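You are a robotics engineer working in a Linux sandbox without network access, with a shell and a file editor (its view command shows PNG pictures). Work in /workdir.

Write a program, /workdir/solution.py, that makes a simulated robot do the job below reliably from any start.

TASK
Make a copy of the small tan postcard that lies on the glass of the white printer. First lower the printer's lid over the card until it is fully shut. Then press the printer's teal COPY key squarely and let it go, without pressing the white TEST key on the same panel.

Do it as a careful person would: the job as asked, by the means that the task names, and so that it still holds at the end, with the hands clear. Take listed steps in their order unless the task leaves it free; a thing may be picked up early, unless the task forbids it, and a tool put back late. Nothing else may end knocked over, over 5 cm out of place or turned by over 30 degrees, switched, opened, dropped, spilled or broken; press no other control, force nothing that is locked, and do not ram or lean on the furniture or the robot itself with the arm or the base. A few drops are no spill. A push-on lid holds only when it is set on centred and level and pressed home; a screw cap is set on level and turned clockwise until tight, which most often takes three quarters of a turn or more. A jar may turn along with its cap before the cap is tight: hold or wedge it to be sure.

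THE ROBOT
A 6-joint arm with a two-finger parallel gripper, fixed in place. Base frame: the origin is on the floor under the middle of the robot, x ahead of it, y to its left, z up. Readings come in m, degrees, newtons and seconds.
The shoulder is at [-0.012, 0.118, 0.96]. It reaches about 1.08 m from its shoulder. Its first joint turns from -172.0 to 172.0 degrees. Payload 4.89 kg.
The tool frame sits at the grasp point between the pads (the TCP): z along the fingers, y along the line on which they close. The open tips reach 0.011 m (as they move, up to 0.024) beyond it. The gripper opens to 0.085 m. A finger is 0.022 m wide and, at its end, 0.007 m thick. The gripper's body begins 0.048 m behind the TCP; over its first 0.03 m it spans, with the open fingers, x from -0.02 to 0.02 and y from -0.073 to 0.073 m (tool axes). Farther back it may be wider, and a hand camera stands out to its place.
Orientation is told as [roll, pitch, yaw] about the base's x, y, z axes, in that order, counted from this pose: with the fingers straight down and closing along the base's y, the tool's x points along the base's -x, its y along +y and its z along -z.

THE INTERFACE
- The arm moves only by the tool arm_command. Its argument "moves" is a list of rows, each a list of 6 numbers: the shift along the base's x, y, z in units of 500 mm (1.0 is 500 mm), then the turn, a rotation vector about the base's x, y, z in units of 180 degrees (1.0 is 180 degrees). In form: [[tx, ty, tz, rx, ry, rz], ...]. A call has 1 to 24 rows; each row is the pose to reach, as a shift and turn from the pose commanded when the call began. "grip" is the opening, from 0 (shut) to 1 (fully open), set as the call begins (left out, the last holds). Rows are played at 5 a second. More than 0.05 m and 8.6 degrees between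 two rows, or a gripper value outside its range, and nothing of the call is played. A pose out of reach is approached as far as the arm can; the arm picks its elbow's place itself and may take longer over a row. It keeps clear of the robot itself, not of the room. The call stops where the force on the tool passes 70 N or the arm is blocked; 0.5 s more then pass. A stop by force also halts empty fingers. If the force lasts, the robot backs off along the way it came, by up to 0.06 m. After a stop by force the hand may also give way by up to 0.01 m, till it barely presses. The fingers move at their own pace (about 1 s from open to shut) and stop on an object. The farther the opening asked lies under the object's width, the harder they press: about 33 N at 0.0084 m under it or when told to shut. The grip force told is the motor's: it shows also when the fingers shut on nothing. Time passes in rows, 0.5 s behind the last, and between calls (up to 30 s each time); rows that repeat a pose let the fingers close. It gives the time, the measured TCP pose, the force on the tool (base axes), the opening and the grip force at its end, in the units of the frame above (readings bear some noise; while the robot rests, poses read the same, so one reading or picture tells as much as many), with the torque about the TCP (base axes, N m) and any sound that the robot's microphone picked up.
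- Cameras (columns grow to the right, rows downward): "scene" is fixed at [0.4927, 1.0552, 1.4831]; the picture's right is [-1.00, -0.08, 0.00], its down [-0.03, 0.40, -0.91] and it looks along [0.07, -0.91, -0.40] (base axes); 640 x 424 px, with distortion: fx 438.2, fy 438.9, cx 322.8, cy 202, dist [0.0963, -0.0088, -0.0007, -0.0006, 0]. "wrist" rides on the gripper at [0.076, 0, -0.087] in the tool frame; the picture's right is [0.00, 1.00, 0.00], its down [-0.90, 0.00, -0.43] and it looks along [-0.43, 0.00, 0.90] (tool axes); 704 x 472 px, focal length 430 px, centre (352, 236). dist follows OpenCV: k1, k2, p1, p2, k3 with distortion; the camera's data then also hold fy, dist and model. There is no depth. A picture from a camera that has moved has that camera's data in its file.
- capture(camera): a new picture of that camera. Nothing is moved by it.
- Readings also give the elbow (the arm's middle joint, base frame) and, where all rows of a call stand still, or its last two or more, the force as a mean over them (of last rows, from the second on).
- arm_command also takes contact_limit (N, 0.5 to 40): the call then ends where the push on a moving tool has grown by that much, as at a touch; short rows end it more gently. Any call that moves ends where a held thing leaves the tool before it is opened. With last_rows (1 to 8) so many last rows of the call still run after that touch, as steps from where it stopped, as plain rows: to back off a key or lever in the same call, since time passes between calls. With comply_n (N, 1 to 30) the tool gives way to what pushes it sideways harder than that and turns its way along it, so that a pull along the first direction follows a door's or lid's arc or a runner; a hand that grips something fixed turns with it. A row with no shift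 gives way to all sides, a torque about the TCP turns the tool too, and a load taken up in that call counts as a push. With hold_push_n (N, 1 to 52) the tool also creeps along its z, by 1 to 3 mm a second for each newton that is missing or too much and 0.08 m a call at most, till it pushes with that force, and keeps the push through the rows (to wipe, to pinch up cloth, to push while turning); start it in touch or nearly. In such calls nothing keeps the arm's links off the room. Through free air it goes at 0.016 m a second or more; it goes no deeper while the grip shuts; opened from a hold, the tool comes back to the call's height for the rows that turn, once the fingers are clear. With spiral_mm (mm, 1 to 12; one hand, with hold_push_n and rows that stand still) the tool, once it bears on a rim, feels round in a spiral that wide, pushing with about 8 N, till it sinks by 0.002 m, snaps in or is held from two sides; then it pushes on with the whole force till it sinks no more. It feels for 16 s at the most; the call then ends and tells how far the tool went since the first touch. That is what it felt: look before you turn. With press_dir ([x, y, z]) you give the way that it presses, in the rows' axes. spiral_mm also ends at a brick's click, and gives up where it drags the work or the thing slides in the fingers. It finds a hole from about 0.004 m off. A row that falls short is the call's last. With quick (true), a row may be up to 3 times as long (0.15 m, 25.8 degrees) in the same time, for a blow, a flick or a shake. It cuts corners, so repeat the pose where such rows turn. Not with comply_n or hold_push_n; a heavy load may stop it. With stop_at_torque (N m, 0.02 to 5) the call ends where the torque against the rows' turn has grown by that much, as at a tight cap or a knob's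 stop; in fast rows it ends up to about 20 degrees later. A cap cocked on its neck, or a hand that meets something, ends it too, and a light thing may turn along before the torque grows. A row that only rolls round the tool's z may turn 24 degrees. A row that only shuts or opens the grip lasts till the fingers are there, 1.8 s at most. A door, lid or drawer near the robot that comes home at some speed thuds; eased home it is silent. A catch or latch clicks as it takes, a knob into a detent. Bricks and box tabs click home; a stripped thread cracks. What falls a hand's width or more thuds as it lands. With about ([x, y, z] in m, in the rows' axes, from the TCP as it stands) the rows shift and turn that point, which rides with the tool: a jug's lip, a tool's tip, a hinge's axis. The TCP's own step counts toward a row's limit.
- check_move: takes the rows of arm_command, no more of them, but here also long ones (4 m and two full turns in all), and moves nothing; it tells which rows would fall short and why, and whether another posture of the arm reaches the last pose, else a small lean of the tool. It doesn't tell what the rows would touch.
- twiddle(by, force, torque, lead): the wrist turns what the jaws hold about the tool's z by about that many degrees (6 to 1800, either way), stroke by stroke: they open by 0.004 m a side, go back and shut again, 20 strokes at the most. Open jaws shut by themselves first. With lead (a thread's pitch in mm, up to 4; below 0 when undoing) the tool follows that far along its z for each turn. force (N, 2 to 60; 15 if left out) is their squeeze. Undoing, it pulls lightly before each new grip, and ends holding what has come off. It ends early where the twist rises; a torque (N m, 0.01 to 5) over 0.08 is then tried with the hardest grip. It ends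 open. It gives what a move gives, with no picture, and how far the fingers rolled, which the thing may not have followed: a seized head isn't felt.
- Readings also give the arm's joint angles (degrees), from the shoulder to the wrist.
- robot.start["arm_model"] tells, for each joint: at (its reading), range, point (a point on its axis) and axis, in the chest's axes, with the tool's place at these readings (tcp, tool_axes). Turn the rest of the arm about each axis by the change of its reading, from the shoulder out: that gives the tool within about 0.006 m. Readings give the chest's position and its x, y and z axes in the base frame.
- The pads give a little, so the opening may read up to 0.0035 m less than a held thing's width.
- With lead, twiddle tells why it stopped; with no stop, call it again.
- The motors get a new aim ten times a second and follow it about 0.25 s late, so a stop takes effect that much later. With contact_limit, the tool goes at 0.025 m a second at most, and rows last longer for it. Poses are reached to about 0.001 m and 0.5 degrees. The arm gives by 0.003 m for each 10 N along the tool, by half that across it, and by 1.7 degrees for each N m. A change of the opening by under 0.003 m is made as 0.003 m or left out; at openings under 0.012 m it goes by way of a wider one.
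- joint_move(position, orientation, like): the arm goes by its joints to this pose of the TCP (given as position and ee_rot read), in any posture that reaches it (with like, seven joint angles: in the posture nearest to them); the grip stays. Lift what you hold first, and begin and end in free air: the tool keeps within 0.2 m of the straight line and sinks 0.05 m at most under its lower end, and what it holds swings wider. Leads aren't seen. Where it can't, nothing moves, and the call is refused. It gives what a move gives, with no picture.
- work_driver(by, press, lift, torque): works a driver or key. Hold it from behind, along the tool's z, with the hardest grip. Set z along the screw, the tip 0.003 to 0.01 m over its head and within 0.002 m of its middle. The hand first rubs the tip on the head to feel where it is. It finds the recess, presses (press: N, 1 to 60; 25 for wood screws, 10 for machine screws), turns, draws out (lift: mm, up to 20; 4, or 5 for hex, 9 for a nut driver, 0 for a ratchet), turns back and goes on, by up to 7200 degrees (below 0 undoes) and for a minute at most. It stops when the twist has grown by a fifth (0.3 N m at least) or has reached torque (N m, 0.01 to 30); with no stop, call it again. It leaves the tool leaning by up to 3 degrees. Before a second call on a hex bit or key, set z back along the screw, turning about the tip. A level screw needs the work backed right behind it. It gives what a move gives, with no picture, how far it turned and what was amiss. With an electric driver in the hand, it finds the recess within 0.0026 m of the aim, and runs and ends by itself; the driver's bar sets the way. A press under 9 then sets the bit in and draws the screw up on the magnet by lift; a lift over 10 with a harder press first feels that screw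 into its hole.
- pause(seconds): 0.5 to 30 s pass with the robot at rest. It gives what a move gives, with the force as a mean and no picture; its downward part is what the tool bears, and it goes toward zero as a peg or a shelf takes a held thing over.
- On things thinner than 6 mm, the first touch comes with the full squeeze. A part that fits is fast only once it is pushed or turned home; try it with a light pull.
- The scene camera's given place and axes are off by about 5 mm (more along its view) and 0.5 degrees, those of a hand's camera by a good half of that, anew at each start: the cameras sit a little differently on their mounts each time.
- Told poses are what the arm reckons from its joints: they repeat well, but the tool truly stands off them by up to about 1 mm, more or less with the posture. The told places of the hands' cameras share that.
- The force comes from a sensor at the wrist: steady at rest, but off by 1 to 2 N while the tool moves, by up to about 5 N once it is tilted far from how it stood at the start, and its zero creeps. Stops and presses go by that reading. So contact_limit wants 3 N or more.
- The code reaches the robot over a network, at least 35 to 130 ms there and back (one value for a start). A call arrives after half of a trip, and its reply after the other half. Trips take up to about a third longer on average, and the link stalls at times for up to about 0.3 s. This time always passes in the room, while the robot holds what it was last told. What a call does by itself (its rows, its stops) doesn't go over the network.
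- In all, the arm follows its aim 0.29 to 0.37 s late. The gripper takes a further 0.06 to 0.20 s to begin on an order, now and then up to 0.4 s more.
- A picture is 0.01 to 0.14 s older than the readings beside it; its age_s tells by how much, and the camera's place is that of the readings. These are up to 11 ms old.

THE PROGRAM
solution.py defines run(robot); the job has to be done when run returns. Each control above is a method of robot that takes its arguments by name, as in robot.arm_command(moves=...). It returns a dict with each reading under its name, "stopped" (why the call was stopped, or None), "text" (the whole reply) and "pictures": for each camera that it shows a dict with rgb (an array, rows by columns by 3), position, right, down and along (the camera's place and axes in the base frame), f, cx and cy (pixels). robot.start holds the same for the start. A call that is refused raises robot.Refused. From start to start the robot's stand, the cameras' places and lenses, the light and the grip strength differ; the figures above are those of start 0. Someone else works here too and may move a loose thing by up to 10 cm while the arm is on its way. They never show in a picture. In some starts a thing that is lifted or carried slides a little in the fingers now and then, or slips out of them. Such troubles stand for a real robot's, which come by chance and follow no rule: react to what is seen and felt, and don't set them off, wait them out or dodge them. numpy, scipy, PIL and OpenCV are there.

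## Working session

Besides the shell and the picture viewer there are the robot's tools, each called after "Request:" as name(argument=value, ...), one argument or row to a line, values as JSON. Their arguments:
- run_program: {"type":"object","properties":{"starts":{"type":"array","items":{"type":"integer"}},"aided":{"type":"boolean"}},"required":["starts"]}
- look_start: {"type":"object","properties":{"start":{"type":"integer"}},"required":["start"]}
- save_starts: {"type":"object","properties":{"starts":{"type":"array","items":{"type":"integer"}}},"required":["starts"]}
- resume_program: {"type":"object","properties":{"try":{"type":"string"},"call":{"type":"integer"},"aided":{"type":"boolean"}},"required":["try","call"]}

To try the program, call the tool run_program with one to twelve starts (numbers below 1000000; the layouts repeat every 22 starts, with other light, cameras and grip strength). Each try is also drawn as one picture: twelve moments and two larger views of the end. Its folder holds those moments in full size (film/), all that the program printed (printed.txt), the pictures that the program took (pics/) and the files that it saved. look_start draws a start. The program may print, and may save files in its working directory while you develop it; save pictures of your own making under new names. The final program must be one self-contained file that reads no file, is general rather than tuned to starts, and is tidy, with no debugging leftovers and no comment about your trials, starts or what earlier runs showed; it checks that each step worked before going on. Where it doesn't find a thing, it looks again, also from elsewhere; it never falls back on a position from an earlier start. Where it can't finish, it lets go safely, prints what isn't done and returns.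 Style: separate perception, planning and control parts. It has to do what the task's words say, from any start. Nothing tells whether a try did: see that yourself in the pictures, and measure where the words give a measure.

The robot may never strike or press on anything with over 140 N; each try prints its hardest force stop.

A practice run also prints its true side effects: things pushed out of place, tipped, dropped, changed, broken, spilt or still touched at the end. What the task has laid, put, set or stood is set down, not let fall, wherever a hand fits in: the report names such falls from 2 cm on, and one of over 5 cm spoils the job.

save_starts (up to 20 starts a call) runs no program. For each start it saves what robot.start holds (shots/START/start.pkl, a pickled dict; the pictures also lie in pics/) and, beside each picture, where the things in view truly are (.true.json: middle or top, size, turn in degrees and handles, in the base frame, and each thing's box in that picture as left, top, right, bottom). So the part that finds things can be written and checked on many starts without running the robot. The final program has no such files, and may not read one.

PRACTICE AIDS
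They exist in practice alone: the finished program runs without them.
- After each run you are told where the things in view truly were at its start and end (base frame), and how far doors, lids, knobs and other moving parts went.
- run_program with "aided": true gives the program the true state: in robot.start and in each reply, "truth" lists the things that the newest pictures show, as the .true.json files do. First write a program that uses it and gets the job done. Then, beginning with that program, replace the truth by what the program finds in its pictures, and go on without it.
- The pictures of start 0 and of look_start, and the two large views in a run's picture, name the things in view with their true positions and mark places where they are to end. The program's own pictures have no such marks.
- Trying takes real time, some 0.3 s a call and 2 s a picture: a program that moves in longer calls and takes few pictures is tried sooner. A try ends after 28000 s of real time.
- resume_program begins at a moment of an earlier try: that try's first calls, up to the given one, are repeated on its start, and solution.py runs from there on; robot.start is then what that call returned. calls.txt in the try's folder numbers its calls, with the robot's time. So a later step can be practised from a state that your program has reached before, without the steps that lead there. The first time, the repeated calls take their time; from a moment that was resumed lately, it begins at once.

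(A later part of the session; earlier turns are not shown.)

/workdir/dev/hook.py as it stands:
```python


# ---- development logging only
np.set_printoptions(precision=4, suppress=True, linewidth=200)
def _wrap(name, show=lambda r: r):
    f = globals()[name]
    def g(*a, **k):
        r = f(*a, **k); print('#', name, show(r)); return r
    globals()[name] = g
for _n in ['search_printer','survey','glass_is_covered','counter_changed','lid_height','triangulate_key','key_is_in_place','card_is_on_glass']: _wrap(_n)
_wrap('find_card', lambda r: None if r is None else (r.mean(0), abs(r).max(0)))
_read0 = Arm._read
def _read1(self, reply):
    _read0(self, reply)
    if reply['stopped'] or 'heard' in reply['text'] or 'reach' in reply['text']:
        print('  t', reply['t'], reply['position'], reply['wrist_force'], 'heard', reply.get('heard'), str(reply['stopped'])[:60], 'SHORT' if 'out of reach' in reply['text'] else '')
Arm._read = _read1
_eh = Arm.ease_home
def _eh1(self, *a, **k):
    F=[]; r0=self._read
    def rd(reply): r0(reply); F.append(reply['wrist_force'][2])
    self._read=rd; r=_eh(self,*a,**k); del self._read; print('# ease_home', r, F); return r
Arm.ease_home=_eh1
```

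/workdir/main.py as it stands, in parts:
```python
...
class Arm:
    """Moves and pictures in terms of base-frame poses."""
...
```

Request:
run_program(
  starts=[44001,44002,44003,44004,44005,44006,44007,44008,44009,44010,44012,44013],
)

```text
start 44001: the program ran to its end; ended at 113 s after 62 calls; force stops 0; side effects: none; picture: runs/023_start44001/film.png
truly, at the start (base frame, m): printer lid middle [0.773, 0.136, 1.005], turned to 85.0 degrees (shut 0.0, open 85.0); printer copy key middle [0.771, 0.425, 0.868], slid to -0.0 (shut 0.0, open 0.002); printer test page key middle [0.799, 0.396, 0.868], slid to -0.0 (shut 0.0, open 0.002); diffuser dome middle [0.221, -0.429, 1.257], turned -135.0 degrees; scent diffuser middle [0.221, -0.429, 1.161], turned -135.0 degrees
truly, at the end (base frame, m): printer lid middle [0.689, 0.22, 0.875], turned to -0.0 degrees (shut 0.0, open 85.0); printer copy key middle [0.771, 0.425, 0.868], slid to -0.0 (shut 0.0, open 0.002); printer test page key middle [0.799, 0.396, 0.868], slid to -0.0 (shut 0.0, open 0.002); printer middle [0.74, 0.215, 0.835], turned -135.0 degrees; printer ink door middle [0.75, 0.439, 0.795], turned to 0.1 degrees (shut 0.0, open 70.0); printer paper stack middle [0.857, 0.098, 0.886], turned -135.0 degrees; phone charging pad cord middle [0.996, 0.198, 0.955]; phone charging pad plug middle [0.972, 0.113, 1.166], turned -135.0 degrees
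truly, parts that move: printer lid turns from 0 (shut) to 85 (open) degrees: 85 at the start, -0 to 85 on the way, -0 at the end; printer copy key slides from 0 (shut) to 2 (open) mm: -0 at the start, -0 to 2.5 on the way, -0 at the end; printer test page key slides from 0 (shut) to 2 (open) mm: -0 at the start, -0 to -0 on the way, -0 at the end; printer ink door turns from 0 (shut) to 70 (open) degrees: 0 at the start, 0 to 0.1 on the way, 0.1 at the end; upper filing drawer slides from 0 (shut) to 317 (open) mm: 0 at the start, 0 to 0 on the way, 0 at the end
Done: the lid is shut over the card and COPY was pressed once.

start 44002: the program ran to its end; ended at 111 s after 60 calls; force stops 0; side effects: none; picture: runs/023_start44002/film.png
truly, at the start (base frame, m): printer lid middle [0.808, 0.1, 1.005], turned to 85.0 degrees (shut 0.0, open 85.0); printer copy key middle [0.806, 0.389, 0.868], slid to -0.0 (shut 0.0, open 0.002); printer test page key middle [0.834, 0.361, 0.868], slid to -0.0 (shut 0.0, open 0.002)
truly, at the end (base frame, m): printer lid middle [0.724, 0.185, 0.875], turned to -0.0 degrees (shut 0.0, open 85.0); printer copy key middle [0.806, 0.389, 0.868], slid to -0.0 (shut 0.0, open 0.002); printer test page key middle [0.834, 0.361, 0.868], slid to -0.0 (shut 0.0, open 0.002); printer middle [0.776, 0.179, 0.835], turned -135.0 degrees; printer ink door middle [0.785, 0.403, 0.795], turned to 0.1 degrees (shut 0.0, open 70.0); printer paper stack middle [0.893, 0.062, 0.886], turned -135.0 degrees; phone charging pad cord middle [1.031, 0.163, 0.955]
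truly, parts that move: printer lid turns from 0 (shut) to 85 (open) degrees: 85 at the start, -0 to 85 on the way, -0 at the end; printer copy key slides from 0 (shut) to 2 (open) mm: -0 at the start, -0 to 2.5 on the way, -0 at the end; printer test page key slides from 0 (shut) to 2 (open) mm: -0 at the start, -0 to -0 on the way, -0 at the end; printer ink door turns from 0 (shut) to 70 (open) degrees: 0 at the start, 0 to 0.1 on the way, 0.1 at the end; upper filing drawer slides from 0 (shut) to 317 (open) mm: 0 at the start, 0 to 0 on the way, 0 at the end
Done: the lid is shut over the card and COPY was pressed once.

start 44003: the program ran to its end; ended at 112 s after 63 calls; force stops 0; side effects: none; picture: runs/023_start44003/film.png
truly, at the start (base frame, m): printer lid middle [0.808, 0.171, 1.005], turned to 85.0 degrees (shut 0.0, open 85.0); printer copy key middle [0.806, 0.46, 0.868], slid to -0.0 (shut 0.0, open 0.002); printer test page key middle [0.834, 0.432, 0.868], slid to -0.0 (shut 0.0, open 0.002); diffuser dome middle [0.257, -0.394, 1.257], turned -135.0 degrees; scent diffuser middle [0.257, -0.394, 1.161], turned -135.0 degrees
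truly, at the end (base frame, m): printer lid middle [0.724, 0.256, 0.875], turned to -0.0 degrees (shut 0.0, open 85.0); printer copy key middle [0.806, 0.46, 0.868], slid to -0.0 (shut 0.0, open 0.002); printer test page key middle [0.834, 0.432, 0.868], slid to -0.0 (shut 0.0, open 0.002); printer middle [0.776, 0.25, 0.835], turned -135.0 degrees; printer ink door middle [0.785, 0.474, 0.795], turned to 0.1 degrees (shut 0.0, open 70.0); printer paper stack middle [0.893, 0.133, 0.886], turned -135.0 degrees; phone charging pad plug middle [1.007, 0.149, 1.166], turned -135.0 degrees; phone charging pad cord middle [1.031, 0.233, 0.955]
truly, parts that move: printer lid turns from 0 (shut) to 85 (open) degrees: 85 at the start, -0 to 85 on the way, -0 at the end; printer copy key slides from 0 (shut) to 2 (open) mm: -0 at the start, -0 to 2.5 on the way, -0 at the end; printer test page key slides from 0 (shut) to 2 (open) mm: -0 at the start, -0 to -0 on the way, -0 at the end; printer ink door turns from 0 (shut) to 70 (open) degrees: 0 at the start, 0 to 0.1 on the way, 0.1 at the end; upper filing drawer slides from 0 (shut) to 317 (open) mm: 0 at the start, 0 to 0 on the way, 0 at the end
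Done: the lid is shut over the card and COPY was pressed once.

start 44004: the program ran to its end; ended at 103 s after 57 calls; force stops 0; side effects: none; picture: runs/023_start44004/film.png
truly, at the start (base frame, m): printer lid middle [0.773, 0.136, 1.005], turned to 85.0 degrees (shut 0.0, open 85.0); printer copy key middle [0.771, 0.425, 0.868], slid to -0.0 (shut 0.0, open 0.002); printer test page key middle [0.799, 0.396, 0.868], slid to -0.0 (shut 0.0, open 0.002)
truly, at the end (base frame, m): printer lid middle [0.689, 0.22, 0.875], turned to -0.0 degrees (shut 0.0, open 85.0); printer copy key middle [0.771, 0.425, 0.868], slid to -0.0 (shut 0.0, open 0.002); printer test page key middle [0.799, 0.396, 0.868], slid to -0.0 (shut 0.0, open 0.002); printer middle [0.74, 0.215, 0.835], turned -135.0 degrees; printer ink door middle [0.75, 0.439, 0.795], turned to 0.1 degrees (shut 0.0, open 70.0); printer paper stack middle [0.857, 0.098, 0.887], turned -135.0 degrees; phone charging pad cord middle [0.996, 0.198, 0.955]
truly, parts that move: printer lid turns from 0 (shut) to 85 (open) degrees: 85 at the start, -0 to 85 on the way, -0 at the end; printer copy key slides from 0 (shut) to 2 (open) mm: -0 at the start, -0 to 2.5 on the way, -0 at the end; printer test page key slides from 0 (shut) to 2 (open) mm: -0 at the start, -0 to -0 on the way, -0 at the end; printer ink door turns from 0 (shut) to 70 (open) degrees: 0 at the start, 0 to 0.1 on the way, 0.1 at the end; upper filing drawer slides from 0 (shut) to 317 (open) mm: 0 at the start, 0 to 0 on the way, 0 at the end
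Done: the lid is shut over the card and COPY was pressed once.

start 44005: the program ran to its end; ended at 111 s after 61 calls; force stops 0; side effects: none; picture: runs/023_start44005/film.png
truly, at the start (base frame, m): printer lid middle [0.808, 0.1, 1.005], turned to 85.0 degrees (shut 0.0, open 85.0); printer copy key middle [0.806, 0.389, 0.868], slid to -0.0 (shut 0.0, open 0.002); printer test page key middle [0.834, 0.361, 0.868], slid to -0.0 (shut 0.0, open 0.002)
truly, at the end (base frame, m): printer lid middle [0.724, 0.185, 0.875], turned to -0.0 degrees (shut 0.0, open 85.0); printer copy key middle [0.806, 0.389, 0.868], slid to -0.0 (shut 0.0, open 0.002); printer test page key middle [0.834, 0.361, 0.868], slid to -0.0 (shut 0.0, open 0.002); printer middle [0.776, 0.179, 0.835], turned -135.0 degrees; printer ink door middle [0.785, 0.403, 0.795], turned to 0.1 degrees (shut 0.0, open 70.0); printer paper stack middle [0.893, 0.062, 0.886], turned -135.0 degrees; phone charging pad cord middle [1.031, 0.163, 0.955]; phone charging pad plug middle [1.007, 0.078, 1.166], turned -135.0 degrees
truly, parts that move: printer lid turns from 0 (shut) to 85 (open) degrees: 85 at the start, -0 to 85 on the way, -0 at the end; printer copy key slides from 0 (shut) to 2 (open) mm: -0 at the start, -0 to 2.5 on the way, -0 at the end; printer test page key slides from 0 (shut) to 2 (open) mm: -0 at the start, -0 to -0 on the way, -0 at the end; printer ink door turns from 0 (shut) to 70 (open) degrees: 0 at the start, 0 to 0.1 on the way, 0.1 at the end; upper filing drawer slides from 0 (shut) to 317 (open) mm: 0 at the start, 0 to 0 on the way, 0 at the end
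Done: the lid is shut over the card and COPY was pressed once.

start 44006: the program ran to its end; ended at 117 s after 63 calls; force stops 0; side effects: none; picture: runs/023_start44006/film.png
truly, at the start (base frame, m): printer lid middle [0.808, 0.171, 1.005], turned to 85.0 degrees (shut 0.0, open 85.0); printer copy key middle [0.806, 0.46, 0.868], slid to -0.0 (shut 0.0, open 0.002); printer test page key middle [0.834, 0.432, 0.868], slid to -0.0 (shut 0.0, open 0.002); diffuser dome middle [0.257, -0.394, 1.257], turned -135.0 degrees; scent diffuser middle [0.257, -0.394, 1.161], turned -135.0 degrees
truly, at the end (base frame, m): printer lid middle [0.724, 0.256, 0.875], turned to -0.0 degrees (shut 0.0, open 85.0); printer copy key middle [0.806, 0.46, 0.868], slid to -0.0 (shut 0.0, open 0.002); printer test page key middle [0.834, 0.432, 0.868], slid to -0.0 (shut 0.0, open 0.002); printer middle [0.776, 0.25, 0.835], turned -135.0 degrees; printer ink door middle [0.785, 0.474, 0.795], turned to 0.1 degrees (shut 0.0, open 70.0); printer paper stack middle [0.893, 0.133, 0.886], turned -135.0 degrees; phone charging pad cord middle [1.031, 0.233, 0.955]; phone charging pad plug middle [1.007, 0.149, 1.166], turned -135.0 degrees
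truly, parts that move: printer lid turns from 0 (shut) to 85 (open) degrees: 85 at the start, -0 to 85 on the way, -0 at the end; printer copy key slides from 0 (shut) to 2 (open) mm: -0 at the start, -0 to 2.5 on the way, -0 at the end; printer test page key slides from 0 (shut) to 2 (open) mm: -0 at the start, -0 to -0 on the way, -0 at the end; printer ink door turns from 0 (shut) to 70 (open) degrees: 0 at the start, 0 to 0.1 on the way, 0.1 at the end; upper filing drawer slides from 0 (shut) to 317 (open) mm: 0 at the start, 0 to 0 on the way, 0 at the end
Done: the lid is shut over the card and COPY was pressed once.

start 44007: the program ran to its end; ended at 111 s after 62 calls; force stops 0; side effects: none; picture: runs/023_start44007/film.png
truly, at the start (base frame, m): printer lid middle [0.773, 0.136, 1.005], turned to 85.0 degrees (shut 0.0, open 85.0); printer copy key middle [0.771, 0.425, 0.868], slid to -0.0 (shut 0.0, open 0.002); printer test page key middle [0.799, 0.396, 0.868], slid to -0.0 (shut 0.0, open 0.002)
truly, at the end (base frame, m): printer lid middle [0.689, 0.22, 0.875], turned to -0.0 degrees (shut 0.0, open 85.0); printer copy key middle [0.771, 0.425, 0.868], slid to -0.0 (shut 0.0, open 0.002); printer test page key middle [0.799, 0.396, 0.868], slid to -0.0 (shut 0.0, open 0.002); printer middle [0.74, 0.215, 0.835], turned -135.0 degrees; printer ink door middle [0.75, 0.439, 0.795], turned to 0.1 degrees (shut 0.0, open 70.0); printer paper stack middle [0.857, 0.098, 0.886], turned -135.0 degrees; phone charging pad cord middle [0.996, 0.198, 0.955]; phone charging pad plug middle [0.972, 0.113, 1.166], turned -135.0 degrees
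truly, parts that move: printer lid turns from 0 (shut) to 85 (open) degrees: 85 at the start, -0 to 85 on the way, -0 at the end; printer copy key slides from 0 (shut) to 2 (open) mm: -0 at the start, -0 to 2.5 on the way, -0 at the end; printer test page key slides from 0 (shut) to 2 (open) mm: -0 at the start, -0 to -0 on the way, -0 at the end; printer ink door turns from 0 (shut) to 70 (open) degrees: 0 at the start, 0 to 0.1 on the way, 0.1 at the end; upper filing drawer slides from 0 (shut) to 317 (open) mm: 0 at the start, 0 to 0 on the way, 0 at the end
Done: the lid is shut over the card and COPY was pressed once.

start 44008: the program ran to its end; ended at 126 s after 66 calls; force stops 0; side effects: none; picture: runs/023_start44008/film.png
truly, at the start (base frame, m): printer lid middle [0.808, 0.1, 1.005], turned to 85.0 degrees (shut 0.0, open 85.0); printer copy key middle [0.806, 0.389, 0.868], slid to -0.0 (shut 0.0, open 0.002); printer test page key middle [0.834, 0.361, 0.868], slid to -0.0 (shut 0.0, open 0.002)
truly, at the end (base frame, m): printer lid middle [0.724, 0.185, 0.875], turned to -0.0 degrees (shut 0.0, open 85.0); printer copy key middle [0.806, 0.389, 0.868], slid to -0.0 (shut 0.0, open 0.002); printer test page key middle [0.834, 0.361, 0.868], slid to -0.0 (shut 0.0, open 0.002); printer middle [0.776, 0.179, 0.835], turned -135.0 degrees; printer ink door middle [0.785, 0.403, 0.795], turned to 0.1 degrees (shut 0.0, open 70.0); printer paper stack middle [0.893, 0.062, 0.886], turned -135.0 degrees; phone charging pad cord middle [1.031, 0.162, 0.955]
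truly, parts that move: printer lid turns from 0 (shut) to 85 (open) degrees: 85 at the start, -0 to 85 on the way, -0 at the end; printer copy key slides from 0 (shut) to 2 (open) mm: -0 at the start, -0 to 2.5 on the way, -0 at the end; printer test page key slides from 0 (shut) to 2 (open) mm: -0 at the start, -0 to -0 on the way, -0 at the end; printer ink door turns from 0 (shut) to 70 (open) degrees: 0 at the start, 0 to 0.1 on the way, 0.1 at the end; upper filing drawer slides from 0 (shut) to 317 (open) mm: 0 at the start, 0 to 0 on the way, 0 at the end
Done: the lid is shut over the card and COPY was pressed once.

start 44009: the program ran to its end; ended at 115 s after 64 calls; force stops 0; side effects: none; picture: runs/023_start44009/film.png
truly, at the start (base frame, m): printer lid middle [0.808, 0.171, 1.005], turned to 85.0 degrees (shut 0.0, open 85.0); printer copy key middle [0.806, 0.46, 0.868], slid to -0.0 (shut 0.0, open 0.002); printer test page key middle [0.834, 0.432, 0.868], slid to -0.0 (shut 0.0, open 0.002)
truly, at the end (base frame, m): printer lid middle [0.724, 0.256, 0.875], turned to -0.0 degrees (shut 0.0, open 85.0); printer copy key middle [0.806, 0.46, 0.868], slid to -0.0 (shut 0.0, open 0.002); printer test page key middle [0.834, 0.432, 0.868], slid to -0.0 (shut 0.0, open 0.002); printer middle [0.776, 0.25, 0.835], turned -135.0 degrees; printer ink door middle [0.785, 0.474, 0.795], turned to 0.1 degrees (shut 0.0, open 70.0); printer paper stack middle [0.893, 0.133, 0.886], turned -135.0 degrees; phone charging pad cord middle [1.031, 0.233, 0.955]
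truly, parts that move: printer lid turns from 0 (shut) to 85 (open) degrees: 85 at the start, -0 to 85 on the way, -0 at the end; printer copy key slides from 0 (shut) to 2 (open) mm: -0 at the start, -0 to 2.5 on the way, -0 at the end; printer test page key slides from 0 (shut) to 2 (open) mm: -0 at the start, -0 to -0 on the way, -0 at the end; printer ink door turns from 0 (shut) to 70 (open) degrees: 0 at the start, 0 to 0.1 on the way, 0.1 at the end; upper filing drawer slides from 0 (shut) to 317 (open) mm: 0 at the start, 0 to 0 on the way, 0 at the end
Done: the lid is shut over the card and COPY was pressed once.

start 44010: the program ran to its end; ended at 117 s after 63 calls; force stops 0; side effects: none; picture: runs/023_start44010/film.png
truly, at the start (base frame, m): printer lid middle [0.773, 0.136, 1.005], turned to 85.0 degrees (shut 0.0, open 85.0); printer copy key middle [0.771, 0.425, 0.868], slid to -0.0 (shut 0.0, open 0.002); printer test page key middle [0.799, 0.396, 0.868], slid to -0.0 (shut 0.0, open 0.002); diffuser dome middle [0.221, -0.429, 1.257], turned -135.0 degrees; scent diffuser power switch middle [0.157, -0.356, 1.172], slid to 0.0 (shut 0.0, open 0.012)
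truly, at the end (base frame, m): printer lid middle [0.689, 0.22, 0.875], turned to -0.0 degrees (shut 0.0, open 85.0); printer copy key middle [0.771, 0.425, 0.868], slid to -0.0 (shut 0.0, open 0.002); printer test page key middle [0.799, 0.396, 0.868], slid to -0.0 (shut 0.0, open 0.002); printer middle [0.74, 0.215, 0.835], turned -135.0 degrees; printer ink door middle [0.75, 0.439, 0.795], turned to 0.1 degrees (shut 0.0, open 70.0); printer paper stack middle [0.857, 0.098, 0.886], turned -135.0 degrees; phone charging pad cord middle [0.996, 0.198, 0.955]; phone charging pad plug middle [0.972, 0.113, 1.166], turned -135.0 degrees
truly, parts that move: printer lid turns from 0 (shut) to 85 (open) degrees: 85 at the start, -0 to 85 on the way, -0 at the end; printer copy key slides from 0 (shut) to 2 (open) mm: -0 at the start, -0 to 2.5 on the way, -0 at the end; printer test page key slides from 0 (shut) to 2 (open) mm: -0 at the start, -0 to -0 on the way, -0 at the end; scent diffuser power switch slides from 0 (shut) to 12 (open) mm: 0 at the start, 0 to 0 on the way, 0 at the end; printer ink door turns from 0 (shut) to 70 (open) degrees: 0 at the start, 0 to 0.1 on the way, 0.1 at the end; upper filing drawer slides from 0 (shut) to 317 (open) mm: 0 at the start, 0 to 0 on the way, 0 at the end
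Done: the lid is shut over the card and COPY was pressed once.

start 44012: the program ran to its end; ended at 118 s after 63 calls; force stops 0; side effects: none; picture: runs/023_start44012/film.png
truly, at the start (base frame, m): printer lid middle [0.808, 0.171, 1.005], turned to 85.0 degrees (shut 0.0, open 85.0); printer copy key middle [0.806, 0.46, 0.868], slid to -0.0 (shut 0.0, open 0.002); printer test page key middle [0.834, 0.432, 0.868], slid to -0.0 (shut 0.0, open 0.002)
truly, at the end (base frame, m): printer lid middle [0.724, 0.256, 0.875], turned to -0.0 degrees (shut 0.0, open 85.0); printer copy key middle [0.806, 0.46, 0.868], slid to -0.0 (shut 0.0, open 0.002); printer test page key middle [0.834, 0.432, 0.868], slid to -0.0 (shut 0.0, open 0.002); printer middle [0.776, 0.25, 0.835], turned -135.0 degrees; printer ink door middle [0.785, 0.474, 0.795], turned to 0.1 degrees (shut 0.0, open 70.0); printer paper stack middle [0.893, 0.133, 0.886], turned -135.0 degrees; phone charging pad cord middle [1.031, 0.233, 0.955]
truly, parts that move: printer lid turns from 0 (shut) to 85 (open) degrees: 85 at the start, -0 to 85 on the way, -0 at the end; printer copy key slides from 0 (shut) to 2 (open) mm: -0 at the start, -0 to 2.5 on the way, -0 at the end; printer test page key slides from 0 (shut) to 2 (open) mm: -0 at the start, -0 to -0 on the way, -0 at the end; printer ink door turns from 0 (shut) to 70 (open) degrees: 0 at the start, 0 to 0.1 on the way, 0.1 at the end; upper filing drawer slides from 0 (shut) to 317 (open) mm: 0 at the start, 0 to 0 on the way, 0 at the end
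Done: the lid is shut over the card and COPY was pressed once.

start 44013: the program ran to its end; ended at 121 s after 66 calls; force stops 1, the hardest at 70 N; side effects: none; picture: runs/023_start44013/film.png
truly, at the start (base frame, m): printer lid middle [0.773, 0.136, 1.005], turned to 85.0 degrees (shut 0.0, open 85.0); printer copy key middle [0.771, 0.425, 0.868], slid to -0.0 (shut 0.0, open 0.002); printer test page key middle [0.799, 0.396, 0.868], slid to -0.0 (shut 0.0, open 0.002)
truly, at the end (base frame, m): printer lid middle [0.689, 0.22, 0.875], turned to -0.0 degrees (shut 0.0, open 85.0); printer copy key middle [0.771, 0.425, 0.868], slid to -0.0 (shut 0.0, open 0.002); printer test page key middle [0.799, 0.396, 0.868], slid to -0.0 (shut 0.0, open 0.002); printer middle [0.74, 0.215, 0.835], turned -135.0 degrees; printer ink door middle [0.75, 0.439, 0.795], turned to 0.1 degrees (shut 0.0, open 70.0); printer paper stack middle [0.857, 0.098, 0.886], turned -135.0 degrees; phone charging pad cord middle [0.996, 0.198, 0.955]; phone charging pad plug middle [0.972, 0.113, 1.166], turned -135.0 degrees
truly, parts that move: printer lid turns from 0 (shut) to 85 (open) degrees: 85 at the start, -0 to 85 on the way, -0 at the end; printer copy key slides from 0 (shut) to 2 (open) mm: -0 at the start, -0 to 2.5 on the way, -0 at the end; printer test page key slides from 0 (shut) to 2 (open) mm: -0 at the start, -0 to -0 on the way, -0 at the end; printer ink door turns from 0 (shut) to 70 (open) degrees: 0 at the start, 0 to 0.1 on the way, 0.1 at the end; upper filing drawer slides from 0 (shut) to 317 (open) mm: 0 at the start, 0 to 0 on the way, 0 at the end
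Done: the lid is shut over the card and COPY was pressed once.
```

Request:
run_program(
  starts=[660014,660015,660016,660017,660018,660019,660020,660021,123457,314159,777777,987654],
)

```text
start 660014: the program ran to its end; ended at 117 s after 64 calls; force stops 0; side effects: none; picture: runs/024_start660014/film.png
truly, at the start (base frame, m): printer lid middle [0.808, 0.1, 1.005], turned to 85.0 degrees (shut 0.0, open 85.0); printer copy key middle [0.806, 0.389, 0.868], slid to -0.0 (shut 0.0, open 0.002); printer test page key middle [0.834, 0.361, 0.868], slid to -0.0 (shut 0.0, open 0.002); diffuser dome middle [0.257, -0.464, 1.257], turned -135.0 degrees; scent diffuser middle [0.257, -0.464, 1.161], turned -135.0 degrees
truly, at the end (base frame, m): printer lid middle [0.724, 0.185, 0.875], turned to -0.0 degrees (shut 0.0, open 85.0); printer copy key middle [0.806, 0.389, 0.868], slid to -0.0 (shut 0.0, open 0.002); printer test page key middle [0.834, 0.361, 0.868], slid to -0.0 (shut 0.0, open 0.002); printer middle [0.776, 0.179, 0.835], turned -135.0 degrees; printer ink door middle [0.785, 0.403, 0.795], turned to 0.1 degrees (shut 0.0, open 70.0); printer paper stack middle [0.893, 0.062, 0.886], turned -135.0 degrees; phone charging pad cord middle [1.031, 0.163, 0.955]; phone charging pad plug middle [1.007, 0.078, 1.166], turned -135.0 degrees
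truly, parts that move: printer lid turns from 0 (shut) to 85 (open) degrees: 85 at the start, -0 to 85 on the way, -0 at the end; printer copy key slides from 0 (shut) to 2 (open) mm: -0 at the start, -0 to 2.5 on the way, -0 at the end; printer test page key slides from 0 (shut) to 2 (open) mm: -0 at the start, -0 to -0 on the way, -0 at the end; printer ink door turns from 0 (shut) to 70 (open) degrees: 0 at the start, 0 to 0.1 on the way, 0.1 at the end; upper filing drawer slides from 0 (shut) to 317 (open) mm: 0 at the start, 0 to 0 on the way, 0 at the end
Done: the lid is shut over the card and COPY was pressed once.

start 660015: the program ran to its end; ended at 114 s after 63 calls; force stops 0; side effects: none; picture: runs/024_start660015/film.png
truly, at the start (base frame, m): printer lid middle [0.773, 0.135, 1.005], turned to 85.0 degrees (shut 0.0, open 85.0); printer copy key middle [0.771, 0.424, 0.868], slid to -0.0 (shut 0.0, open 0.002); printer test page key middle [0.799, 0.396, 0.868], slid to -0.0 (shut 0.0, open 0.002)
truly, at the end (base frame, m): printer lid middle [0.689, 0.22, 0.875], turned to -0.0 degrees (shut 0.0, open 85.0); printer copy key middle [0.771, 0.424, 0.868], slid to -0.0 (shut 0.0, open 0.002); printer test page key middle [0.799, 0.396, 0.868], slid to -0.0 (shut 0.0, open 0.002); printer middle [0.74, 0.214, 0.835], turned -135.0 degrees; printer ink door middle [0.75, 0.438, 0.795], turned to 0.1 degrees (shut 0.0, open 70.0); printer paper stack middle [0.857, 0.097, 0.886], turned -135.0 degrees; phone charging pad cord middle [0.996, 0.198, 0.955]; phone charging pad plug middle [0.972, 0.113, 1.166], turned -135.0 degrees
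truly, parts that move: printer lid turns from 0 (shut) to 85 (open) degrees: 85 at the start, -0 to 85 on the way, -0 at the end; printer copy key slides from 0 (shut) to 2 (open) mm: -0 at the start, -0 to 2.5 on the way, -0 at the end; printer test page key slides from 0 (shut) to 2 (open) mm: -0 at the start, -0 to -0 on the way, -0 at the end; printer ink door turns from 0 (shut) to 70 (open) degrees: 0 at the start, 0 to 0.1 on the way, 0.1 at the end; upper filing drawer slides from 0 (shut) to 317 (open) mm: 0 at the start, 0 to 0 on the way, 0 at the end
Done: the lid is shut over the card and COPY was pressed once.

start 660016: the program ran to its end; ended at 108 s after 60 calls; force stops 0; side effects: none; picture: runs/024_start660016/film.png
truly, at the start (base frame, m): printer lid middle [0.808, 0.1, 1.005], turned to 85.0 degrees (shut 0.0, open 85.0); printer copy key middle [0.806, 0.389, 0.868], slid to -0.0 (shut 0.0, open 0.002); printer test page key middle [0.834, 0.361, 0.868], slid to -0.0 (shut 0.0, open 0.002)
truly, at the end (base frame, m): printer lid middle [0.724, 0.185, 0.875], turned to -0.0 degrees (shut 0.0, open 85.0); printer copy key middle [0.806, 0.389, 0.868], slid to -0.0 (shut 0.0, open 0.002); printer test page key middle [0.834, 0.361, 0.868], slid to -0.0 (shut 0.0, open 0.002); printer middle [0.776, 0.179, 0.835], turned -135.0 degrees; printer ink door middle [0.785, 0.403, 0.795], turned to 0.1 degrees (shut 0.0, open 70.0); printer paper stack middle [0.893, 0.062, 0.886], turned -135.0 degrees; phone charging pad cord middle [1.031, 0.163, 0.955]; phone charging pad plug middle [1.007, 0.078, 1.166], turned -135.0 degrees
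truly, parts that move: printer lid turns from 0 (shut) to 85 (open) degrees: 85 at the start, -0 to 85 on the way, -0 at the end; printer copy key slides from 0 (shut) to 2 (open) mm: -0 at the start, -0 to 2.5 on the way, -0 at the end; printer test page key slides from 0 (shut) to 2 (open) mm: -0 at the start, -0 to -0 on the way, -0 at the end; printer ink door turns from 0 (shut) to 70 (open) degrees: 0 at the start, 0 to 0.1 on the way, 0.1 at the end; upper filing drawer slides from 0 (shut) to 317 (open) mm: 0 at the start, 0 to 0 on the way, 0 at the end
Done: the lid is shut over the card and COPY was pressed once.

start 660017: the program ran to its end; ended at 108 s after 61 calls; force stops 0; side effects: none; picture: runs/024_start660017/film.png
truly, at the start (base frame, m): printer lid middle [0.773, 0.136, 1.005], turned to 85.0 degrees (shut 0.0, open 85.0); printer copy key middle [0.771, 0.425, 0.868], slid to -0.0 (shut 0.0, open 0.002); printer test page key middle [0.799, 0.396, 0.868], slid to -0.0 (shut 0.0, open 0.002)
truly, at the end (base frame, m): printer lid middle [0.689, 0.22, 0.875], turned to -0.0 degrees (shut 0.0, open 85.0); printer copy key middle [0.771, 0.425, 0.868], slid to -0.0 (shut 0.0, open 0.002); printer test page key middle [0.799, 0.396, 0.868], slid to -0.0 (shut 0.0, open 0.002); printer middle [0.74, 0.215, 0.835], turned -135.0 degrees; printer ink door middle [0.75, 0.439, 0.795], turned to 0.1 degrees (shut 0.0, open 70.0); printer paper stack middle [0.857, 0.098, 0.886], turned -135.0 degrees; phone charging pad cord middle [0.996, 0.198, 0.955]; phone charging pad plug middle [0.972, 0.113, 1.166], turned -135.0 degrees
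truly, parts that move: printer lid turns from 0 (shut) to 85 (open) degrees: 85 at the start, -0 to 85 on the way, -0 at the end; printer copy key slides from 0 (shut) to 2 (open) mm: -0 at the start, -0 to 2.5 on the way, -0 at the end; printer test page key slides from 0 (shut) to 2 (open) mm: -0 at the start, -0 to -0 on the way, -0 at the end; printer ink door turns from 0 (shut) to 70 (open) degrees: 0 at the start, 0 to 0.1 on the way, 0.1 at the end; upper filing drawer slides from 0 (shut) to 317 (open) mm: 0 at the start, 0 to 0 on the way, 0 at the end
Done: the lid is shut over the card and COPY was pressed once.

start 660018: the program ran to its end; ended at 117 s after 61 calls; force stops 0; side effects: none; picture: runs/024_start660018/film.png
truly, at the start (base frame, m): printer lid middle [0.808, 0.1, 1.005], turned to 85.0 degrees (shut 0.0, open 85.0); printer copy key middle [0.806, 0.389, 0.868], slid to -0.0 (shut 0.0, open 0.002); printer test page key middle [0.834, 0.361, 0.868], slid to -0.0 (shut 0.0, open 0.002)
truly, at the end (base frame, m): printer lid middle [0.724, 0.185, 0.875], turned to -0.0 degrees (shut 0.0, open 85.0); printer copy key middle [0.806, 0.389, 0.868], slid to -0.0 (shut 0.0, open 0.002); printer test page key middle [0.834, 0.361, 0.868], slid to -0.0 (shut 0.0, open 0.002); printer middle [0.776, 0.179, 0.835], turned -135.0 degrees; printer ink door middle [0.785, 0.403, 0.795], turned to 0.1 degrees (shut 0.0, open 70.0); printer paper stack middle [0.893, 0.062, 0.886], turned -135.0 degrees; phone charging pad cord middle [1.031, 0.162, 0.955]
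truly, parts that move: printer lid turns from 0 (shut) to 85 (open) degrees: 85 at the start, -0 to 85 on the way, -0 at the end; printer copy key slides from 0 (shut) to 2 (open) mm: -0 at the start, -0 to 2.5 on the way, -0 at the end; printer test page key slides from 0 (shut) to 2 (open) mm: -0 at the start, -0 to -0 on the way, -0 at the end; printer ink door turns from 0 (shut) to 70 (open) degrees: 0 at the start, 0 to 0.1 on the way, 0.1 at the end; upper filing drawer slides from 0 (shut) to 317 (open) mm: 0 at the start, 0 to 0 on the way, 0 at the end
Done: the lid is shut over the card and COPY was pressed once.

start 660019: the program ran to its end; ended at 126 s after 69 calls; force stops 0; side effects: none; picture: runs/024_start660019/film.png
truly, at the start (base frame, m): printer lid middle [0.773, 0.136, 1.005], turned to 85.0 degrees (shut 0.0, open 85.0); printer copy key middle [0.771, 0.425, 0.868], slid to -0.0 (shut 0.0, open 0.002); printer test page key middle [0.799, 0.396, 0.868], slid to -0.0 (shut 0.0, open 0.002)
truly, at the end (base frame, m): printer lid middle [0.689, 0.22, 0.875], turned to -0.0 degrees (shut 0.0, open 85.0); printer copy key middle [0.771, 0.425, 0.868], slid to -0.0 (shut 0.0, open 0.002); printer test page key middle [0.799, 0.396, 0.868], slid to -0.0 (shut 0.0, open 0.002); printer middle [0.74, 0.215, 0.835], turned -135.0 degrees; printer ink door middle [0.75, 0.439, 0.795], turned to 0.1 degrees (shut 0.0, open 70.0); printer paper stack middle [0.857, 0.098, 0.886], turned -135.0 degrees; phone charging pad plug middle [0.972, 0.113, 1.166], turned -135.0 degrees; phone charging pad cord middle [0.996, 0.198, 0.955]
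truly, parts that move: printer lid turns from 0 (shut) to 85 (open) degrees: 85 at the start, -0 to 85 on the way, -0 at the end; printer copy key slides from 0 (shut) to 2 (open) mm: -0 at the start, -0 to 2.5 on the way, -0 at the end; printer test page key slides from 0 (shut) to 2 (open) mm: -0 at the start, -0 to -0 on the way, -0 at the end; printer ink door turns from 0 (shut) to 70 (open) degrees: 0 at the start, 0 to 0.1 on the way, 0.1 at the end; upper filing drawer slides from 0 (shut) to 317 (open) mm: 0 at the start, 0 to 0 on the way, 0 at the end
Done: the lid is shut over the card and COPY was pressed once.

start 660020: the program ran to its end; ended at 123 s after 67 calls; force stops 0; side effects: none; picture: runs/024_start660020/film.png
truly, at the start (base frame, m): printer lid middle [0.808, 0.1, 1.005], turned to 85.0 degrees (shut 0.0, open 85.0); printer copy key middle [0.806, 0.389, 0.868], slid to -0.0 (shut 0.0, open 0.002); printer test page key middle [0.834, 0.361, 0.868], slid to -0.0 (shut 0.0, open 0.002); diffuser dome middle [0.257, -0.464, 1.257], turned -135.0 degrees; scent diffuser middle [0.257, -0.464, 1.161], turned -135.0 degrees
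truly, at the end (base frame, m): printer lid middle [0.724, 0.185, 0.875], turned to -0.0 degrees (shut 0.0, open 85.0); printer copy key middle [0.806, 0.389, 0.868], slid to -0.0 (shut 0.0, open 0.002); printer test page key middle [0.834, 0.361, 0.868], slid to -0.0 (shut 0.0, open 0.002); printer middle [0.776, 0.179, 0.835], turned -135.0 degrees; printer ink door middle [0.785, 0.403, 0.795], turned to 0.1 degrees (shut 0.0, open 70.0); printer paper stack middle [0.893, 0.062, 0.886], turned -135.0 degrees; phone charging pad plug middle [1.007, 0.078, 1.166], turned -135.0 degrees; phone charging pad cord middle [1.031, 0.163, 0.955]
truly, parts that move: printer lid turns from 0 (shut) to 85 (open) degrees: 85 at the start, -0 to 85 on the way, -0 at the end; printer copy key slides from 0 (shut) to 2 (open) mm: -0 at the start, -0 to 2.5 on the way, -0 at the end; printer test page key slides from 0 (shut) to 2 (open) mm: -0 at the start, -0 to -0 on the way, -0 at the end; printer ink door turns from 0 (shut) to 70 (open) degrees: 0 at the start, 0 to 0.1 on the way, 0.1 at the end; upper filing drawer slides from 0 (shut) to 317 (open) mm: 0 at the start, 0 to 0 on the way, 0 at the end
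Done: the lid is shut over the card and COPY was pressed once.

start 660021: the program ran to its end; ended at 110 s after 62 calls; force stops 0; side effects: none; picture: runs/024_start660021/film.png
truly, at the start (base frame, m): printer lid middle [0.808, 0.1, 1.005], turned to 85.0 degrees (shut 0.0, open 85.0); printer copy key middle [0.806, 0.389, 0.868], slid to -0.0 (shut 0.0, open 0.002); printer test page key middle [0.834, 0.361, 0.868], slid to -0.0 (shut 0.0, open 0.002)
truly, at the end (base frame, m): printer lid middle [0.724, 0.185, 0.875], turned to -0.0 degrees (shut 0.0, open 85.0); printer copy key middle [0.806, 0.389, 0.868], slid to -0.0 (shut 0.0, open 0.002); printer test page key middle [0.834, 0.361, 0.868], slid to -0.0 (shut 0.0, open 0.002); printer middle [0.776, 0.179, 0.835], turned -135.0 degrees; printer ink door middle [0.785, 0.403, 0.795], turned to 0.1 degrees (shut 0.0, open 70.0); printer paper stack middle [0.893, 0.062, 0.886], turned -135.0 degrees; phone charging pad cord middle [1.031, 0.163, 0.955]; phone charging pad plug middle [1.007, 0.078, 1.166], turned -135.0 degrees
truly, parts that move: printer lid turns from 0 (shut) to 85 (open) degrees: 85 at the start, -0 to 85 on the way, -0 at the end; printer copy key slides from 0 (shut) to 2 (open) mm: -0 at the start, -0 to 2.5 on the way, -0 at the end; printer test page key slides from 0 (shut) to 2 (open) mm: -0 at the start, -0 to -0 on the way, -0 at the end; printer ink door turns from 0 (shut) to 70 (open) degrees: 0 at the start, 0 to 0.1 on the way, 0.1 at the end; upper filing drawer slides from 0 (shut) to 317 (open) mm: 0 at the start, 0 to 0 on the way, 0 at the end
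Done: the lid is shut over the card and COPY was pressed once.

start 123457: the program ran to its end; ended at 111 s after 63 calls; force stops 0; side effects: none; picture: runs/024_start123457/film.png
truly, at the start (base frame, m): printer lid middle [0.773, 0.135, 1.005], turned to 85.0 degrees (shut 0.0, open 85.0); printer copy key middle [0.771, 0.424, 0.868], slid to -0.0 (shut 0.0, open 0.002); printer test page key middle [0.799, 0.396, 0.868], slid to -0.0 (shut 0.0, open 0.002)
truly, at the end (base frame, m): printer lid middle [0.689, 0.22, 0.875], turned to -0.0 degrees (shut 0.0, open 85.0); printer copy key middle [0.771, 0.424, 0.868], slid to -0.0 (shut 0.0, open 0.002); printer test page key middle [0.799, 0.396, 0.868], slid to -0.0 (shut 0.0, open 0.002); printer middle [0.74, 0.214, 0.835], turned -135.0 degrees; printer ink door middle [0.75, 0.438, 0.795], turned to 0.1 degrees (shut 0.0, open 70.0); printer paper stack middle [0.857, 0.097, 0.886], turned -135.0 degrees; phone charging pad plug middle [0.972, 0.113, 1.166], turned -135.0 degrees
truly, parts that move: printer lid turns from 0 (shut) to 85 (open) degrees: 85 at the start, -0 to 85 on the way, -0 at the end; printer copy key slides from 0 (shut) to 2 (open) mm: -0 at the start, -0 to 2.5 on the way, -0 at the end; printer test page key slides from 0 (shut) to 2 (open) mm: -0 at the start, -0 to -0 on the way, -0 at the end; printer ink door turns from 0 (shut) to 70 (open) degrees: 0 at the start, 0 to 0.1 on the way, 0.1 at the end; upper filing drawer slides from 0 (shut) to 317 (open) mm: 0 at the start, 0 to 0 on the way, 0 at the end
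Done: the lid is shut over the card and COPY was pressed once.

start 314159: the program ran to its end; ended at 114 s after 62 calls; force stops 0; side effects: none; picture: runs/024_start314159/film.png
truly, at the start (base frame, m): printer lid middle [0.808, 0.1, 1.005], turned to 85.0 degrees (shut 0.0, open 85.0); printer copy key middle [0.806, 0.389, 0.868], slid to -0.0 (shut 0.0, open 0.002); printer test page key middle [0.834, 0.361, 0.868], slid to -0.0 (shut 0.0, open 0.002)
truly, at the end (base frame, m): printer lid middle [0.724, 0.185, 0.875], turned to -0.0 degrees (shut 0.0, open 85.0); printer copy key middle [0.806, 0.389, 0.868], slid to -0.0 (shut 0.0, open 0.002); printer test page key middle [0.834, 0.361, 0.868], slid to -0.0 (shut 0.0, open 0.002); printer middle [0.776, 0.179, 0.835], turned -135.0 degrees; printer ink door middle [0.785, 0.403, 0.795], turned to 0.1 degrees (shut 0.0, open 70.0); printer paper stack middle [0.893, 0.062, 0.886], turned -135.0 degrees; phone charging pad cord middle [1.031, 0.163, 0.955]; phone charging pad plug middle [1.007, 0.078, 1.166], turned -135.0 degrees
truly, parts that move: printer lid turns from 0 (shut) to 85 (open) degrees: 85 at the start, -0 to 85 on the way, -0 at the end; printer copy key slides from 0 (shut) to 2 (open) mm: -0 at the start, -0 to 2.5 on the way, -0 at the end; printer test page key slides from 0 (shut) to 2 (open) mm: -0 at the start, -0 to -0 on the way, -0 at the end; printer ink door turns from 0 (shut) to 70 (open) degrees: 0 at the start, 0 to 0.1 on the way, 0.1 at the end; upper filing drawer slides from 0 (shut) to 317 (open) mm: 0 at the start, 0 to 0 on the way, 0 at the end
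Done: the lid is shut over the card and COPY was pressed once.

start 777777: the program ran to its end; ended at 111 s after 62 calls; force stops 0; side effects: none; picture: runs/024_start777777/film.png
truly, at the start (base frame, m): printer lid middle [0.808, 0.1, 1.005], turned to 85.0 degrees (shut 0.0, open 85.0); printer copy key middle [0.806, 0.389, 0.868], slid to -0.0 (shut 0.0, open 0.002); printer test page key middle [0.834, 0.361, 0.868], slid to -0.0 (shut 0.0, open 0.002)
truly, at the end (base frame, m): printer lid middle [0.724, 0.185, 0.875], turned to -0.0 degrees (shut 0.0, open 85.0); printer copy key middle [0.806, 0.389, 0.868], slid to -0.0 (shut 0.0, open 0.002); printer test page key middle [0.834, 0.361, 0.868], slid to -0.0 (shut 0.0, open 0.002); printer middle [0.776, 0.179, 0.835], turned -135.0 degrees; printer ink door middle [0.785, 0.403, 0.795], turned to 0.1 degrees (shut 0.0, open 70.0); printer paper stack middle [0.893, 0.062, 0.886], turned -135.0 degrees; phone charging pad cord middle [1.031, 0.163, 0.955]
truly, parts that move: printer lid turns from 0 (shut) to 85 (open) degrees: 85 at the start, -0 to 85 on the way, -0 at the end; printer copy key slides from 0 (shut) to 2 (open) mm: -0 at the start, -0 to 2.5 on the way, -0 at the end; printer test page key slides from 0 (shut) to 2 (open) mm: -0 at the start, -0 to -0 on the way, -0 at the end; printer ink door turns from 0 (shut) to 70 (open) degrees: 0 at the start, 0 to 0.1 on the way, 0.1 at the end; upper filing drawer slides from 0 (shut) to 317 (open) mm: 0 at the start, 0 to 0 on the way, 0 at the end
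Done: the lid is shut over the card and COPY was pressed once.

start 987654: the program ran to its end; ended at 112 s after 63 calls; force stops 0; side effects: none; picture: runs/024_start987654/film.png
truly, at the start (base frame, m): printer lid middle [0.808, 0.1, 1.005], turned to 85.0 degrees (shut 0.0, open 85.0); printer copy key middle [0.806, 0.389, 0.868], slid to -0.0 (shut 0.0, open 0.002); printer test page key middle [0.834, 0.361, 0.868], slid to -0.0 (shut 0.0, open 0.002)
truly, at the end (base frame, m): printer lid middle [0.724, 0.185, 0.875], turned to -0.0 degrees (shut 0.0, open 85.0); printer copy key middle [0.806, 0.389, 0.868], slid to -0.0 (shut 0.0, open 0.002); printer test page key middle [0.834, 0.361, 0.868], slid to -0.0 (shut 0.0, open 0.002); printer middle [0.776, 0.179, 0.835], turned -135.0 degrees; printer ink door middle [0.785, 0.403, 0.795], turned to 0.1 degrees (shut 0.0, open 70.0); printer paper stack middle [0.893, 0.062, 0.886], turned -135.0 degrees; phone charging pad cord middle [1.031, 0.163, 0.955]; phone charging pad plug middle [1.007, 0.078, 1.166], turned -135.0 degrees
truly, parts that move: printer lid turns from 0 (shut) to 85 (open) degrees: 85 at the start, -0 to 85 on the way, -0 at the end; printer copy key slides from 0 (shut) to 2 (open) mm: -0 at the start, -0 to 2.5 on the way, -0 at the end; printer test page key slides from 0 (shut) to 2 (open) mm: -0 at the start, -0 to -0 on the way, -0 at the end; printer ink door turns from 0 (shut) to 70 (open) degrees: 0 at the start, 0 to 0.1 on the way, 0.1 at the end; upper filing drawer slides from 0 (shut) to 317 (open) mm: 0 at the start, 0 to 0 on the way, 0 at the end
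Done: the lid is shut over the card and COPY was pressed once.
```

```bash
cd /workdir && cat > dev/ends.py <<'EOF'
import sys,glob,cv2,numpy as np,os
tiles=[]
for d in sorted(glob.glob('runs/%s_*'%sys.argv[1])):
    w=cv2.imread(sorted(glob.glob(d+'/pics/*_wrist.png'))[-1])
    f=cv2.imread(d+'/film.png')[400:600,960:1280]
    w=cv2.resize(w[60:340,0:520],(371,200))
    t=np.hstack([f,w]); cv2.putText(t,os.path.basename(d),(40,195),0,0.5,(0,0,255),2); tiles.append(t)
cv2.imwrite(sys.argv[2],np.vstack([np.hstack(tiles[i:i+2]) for i in range(0,len(tiles),2)]))
EOF
python3 dev/ends.py 022 dev/ends022.png
```

```text
(no output)
```

View /workdir/dev/ends022.png

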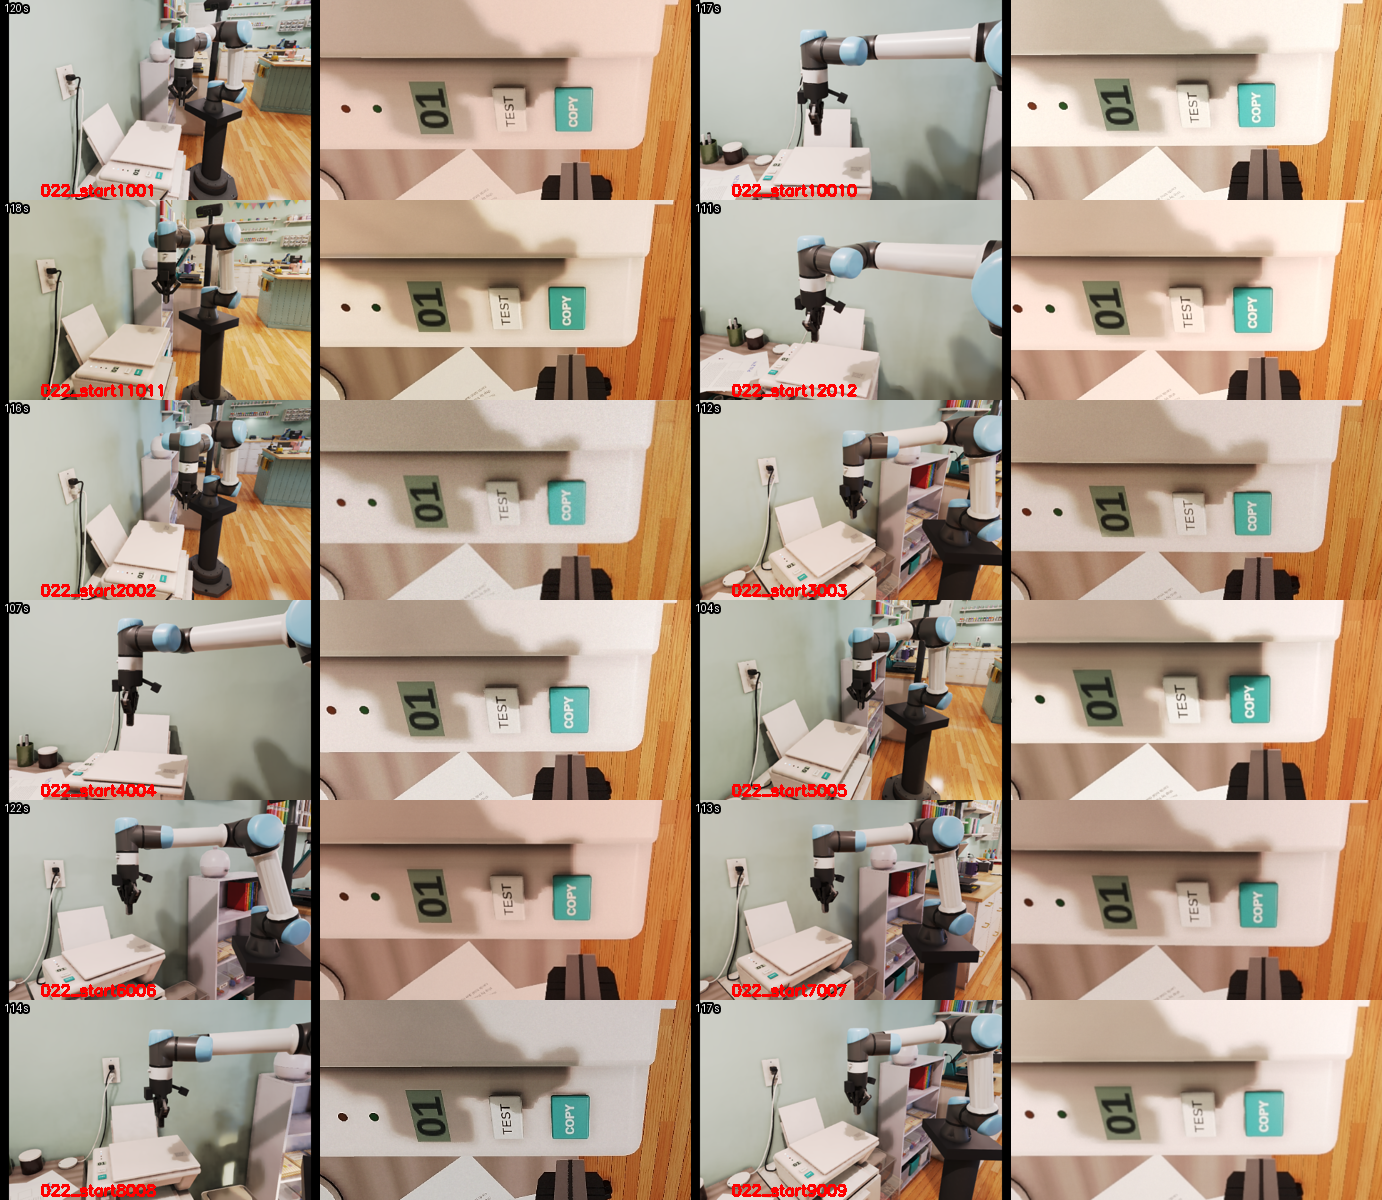

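```bash
cd /workdir && cmp main.py solution.py && cp main.py dev/main_v2.py; cat runs/023_start44013/calls.txt | tr '\n' ';'; echo; cat > dev/verbose.py <<'EOF'

_read2 = Arm._read
def _read3(self, reply):
    _read2(self, reply)
    print('   .', reply['t'], reply['position'], reply['wrist_force'], reply.get('heard'), str(reply['stopped'])[:200])
Arm._read = _read3
EOF
cat main.py dev/hook.py dev/verbose.py > solution.py
```

```text
1 0.9 s arm_command;2 0.9 s check_move;3 3.5 s arm_command;4 3.6 s capture;5 3.7 s check_move;6 5.3 s arm_command;7 5.4 s capture;8 8.7 s arm_command;9 8.7 s capture;10 11.2 s arm_command;11 13.5 s arm_command;12 17.1 s arm_command;13 27.7 s arm_command;14 30.1 s arm_command;15 32.6 s arm_command;16 32.7 s capture;17 34.4 s arm_command;18 35.9 s arm_command;19 43.1 s arm_command;20 44.3 s arm_command;21 45.5 s arm_command;22 46.7 s arm_command;23 48.0 s arm_command;24 49.2 s arm_command;25 50.4 s arm_command;26 51.6 s arm_command;27 52.8 s arm_command;28 54.0 s arm_command;29 55.2 s arm_command;30 56.4 s arm_command;31 57.6 s arm_command;32 58.9 s arm_command;33 60.3 s arm_command;34 63.0 s arm_command;35 64.6 s arm_command;36 67.2 s arm_command;37 69.1 s arm_command;38 71.6 s arm_command;39 73.9 s arm_command;40 79.3 s arm_command;41 80.3 s arm_command;42 80.4 s capture;43 85.8 s arm_command;44 86.8 s arm_command;45 86.8 s capture;46 88.0 s arm_command;47 93.4 s arm_command;48 94.4 s arm_command;49 94.4 s capture;50 99.8 s arm_command;51 100.9 s arm_command;52 100.9 s capture;53 102.6 s arm_command;54 103.8 s arm_command;55 105.1 s arm_command;56 106.3 s arm_command;57 107.5 s arm_command;58 108.7 s arm_command;59 109.9 s arm_command;60 111.1 s arm_command;61 112.5 s arm_command;62 114.2 s arm_command;63 115.0 s arm_command;64 118.5 s pause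;65 118.5 s capture;66 120.5 s arm_command;
```

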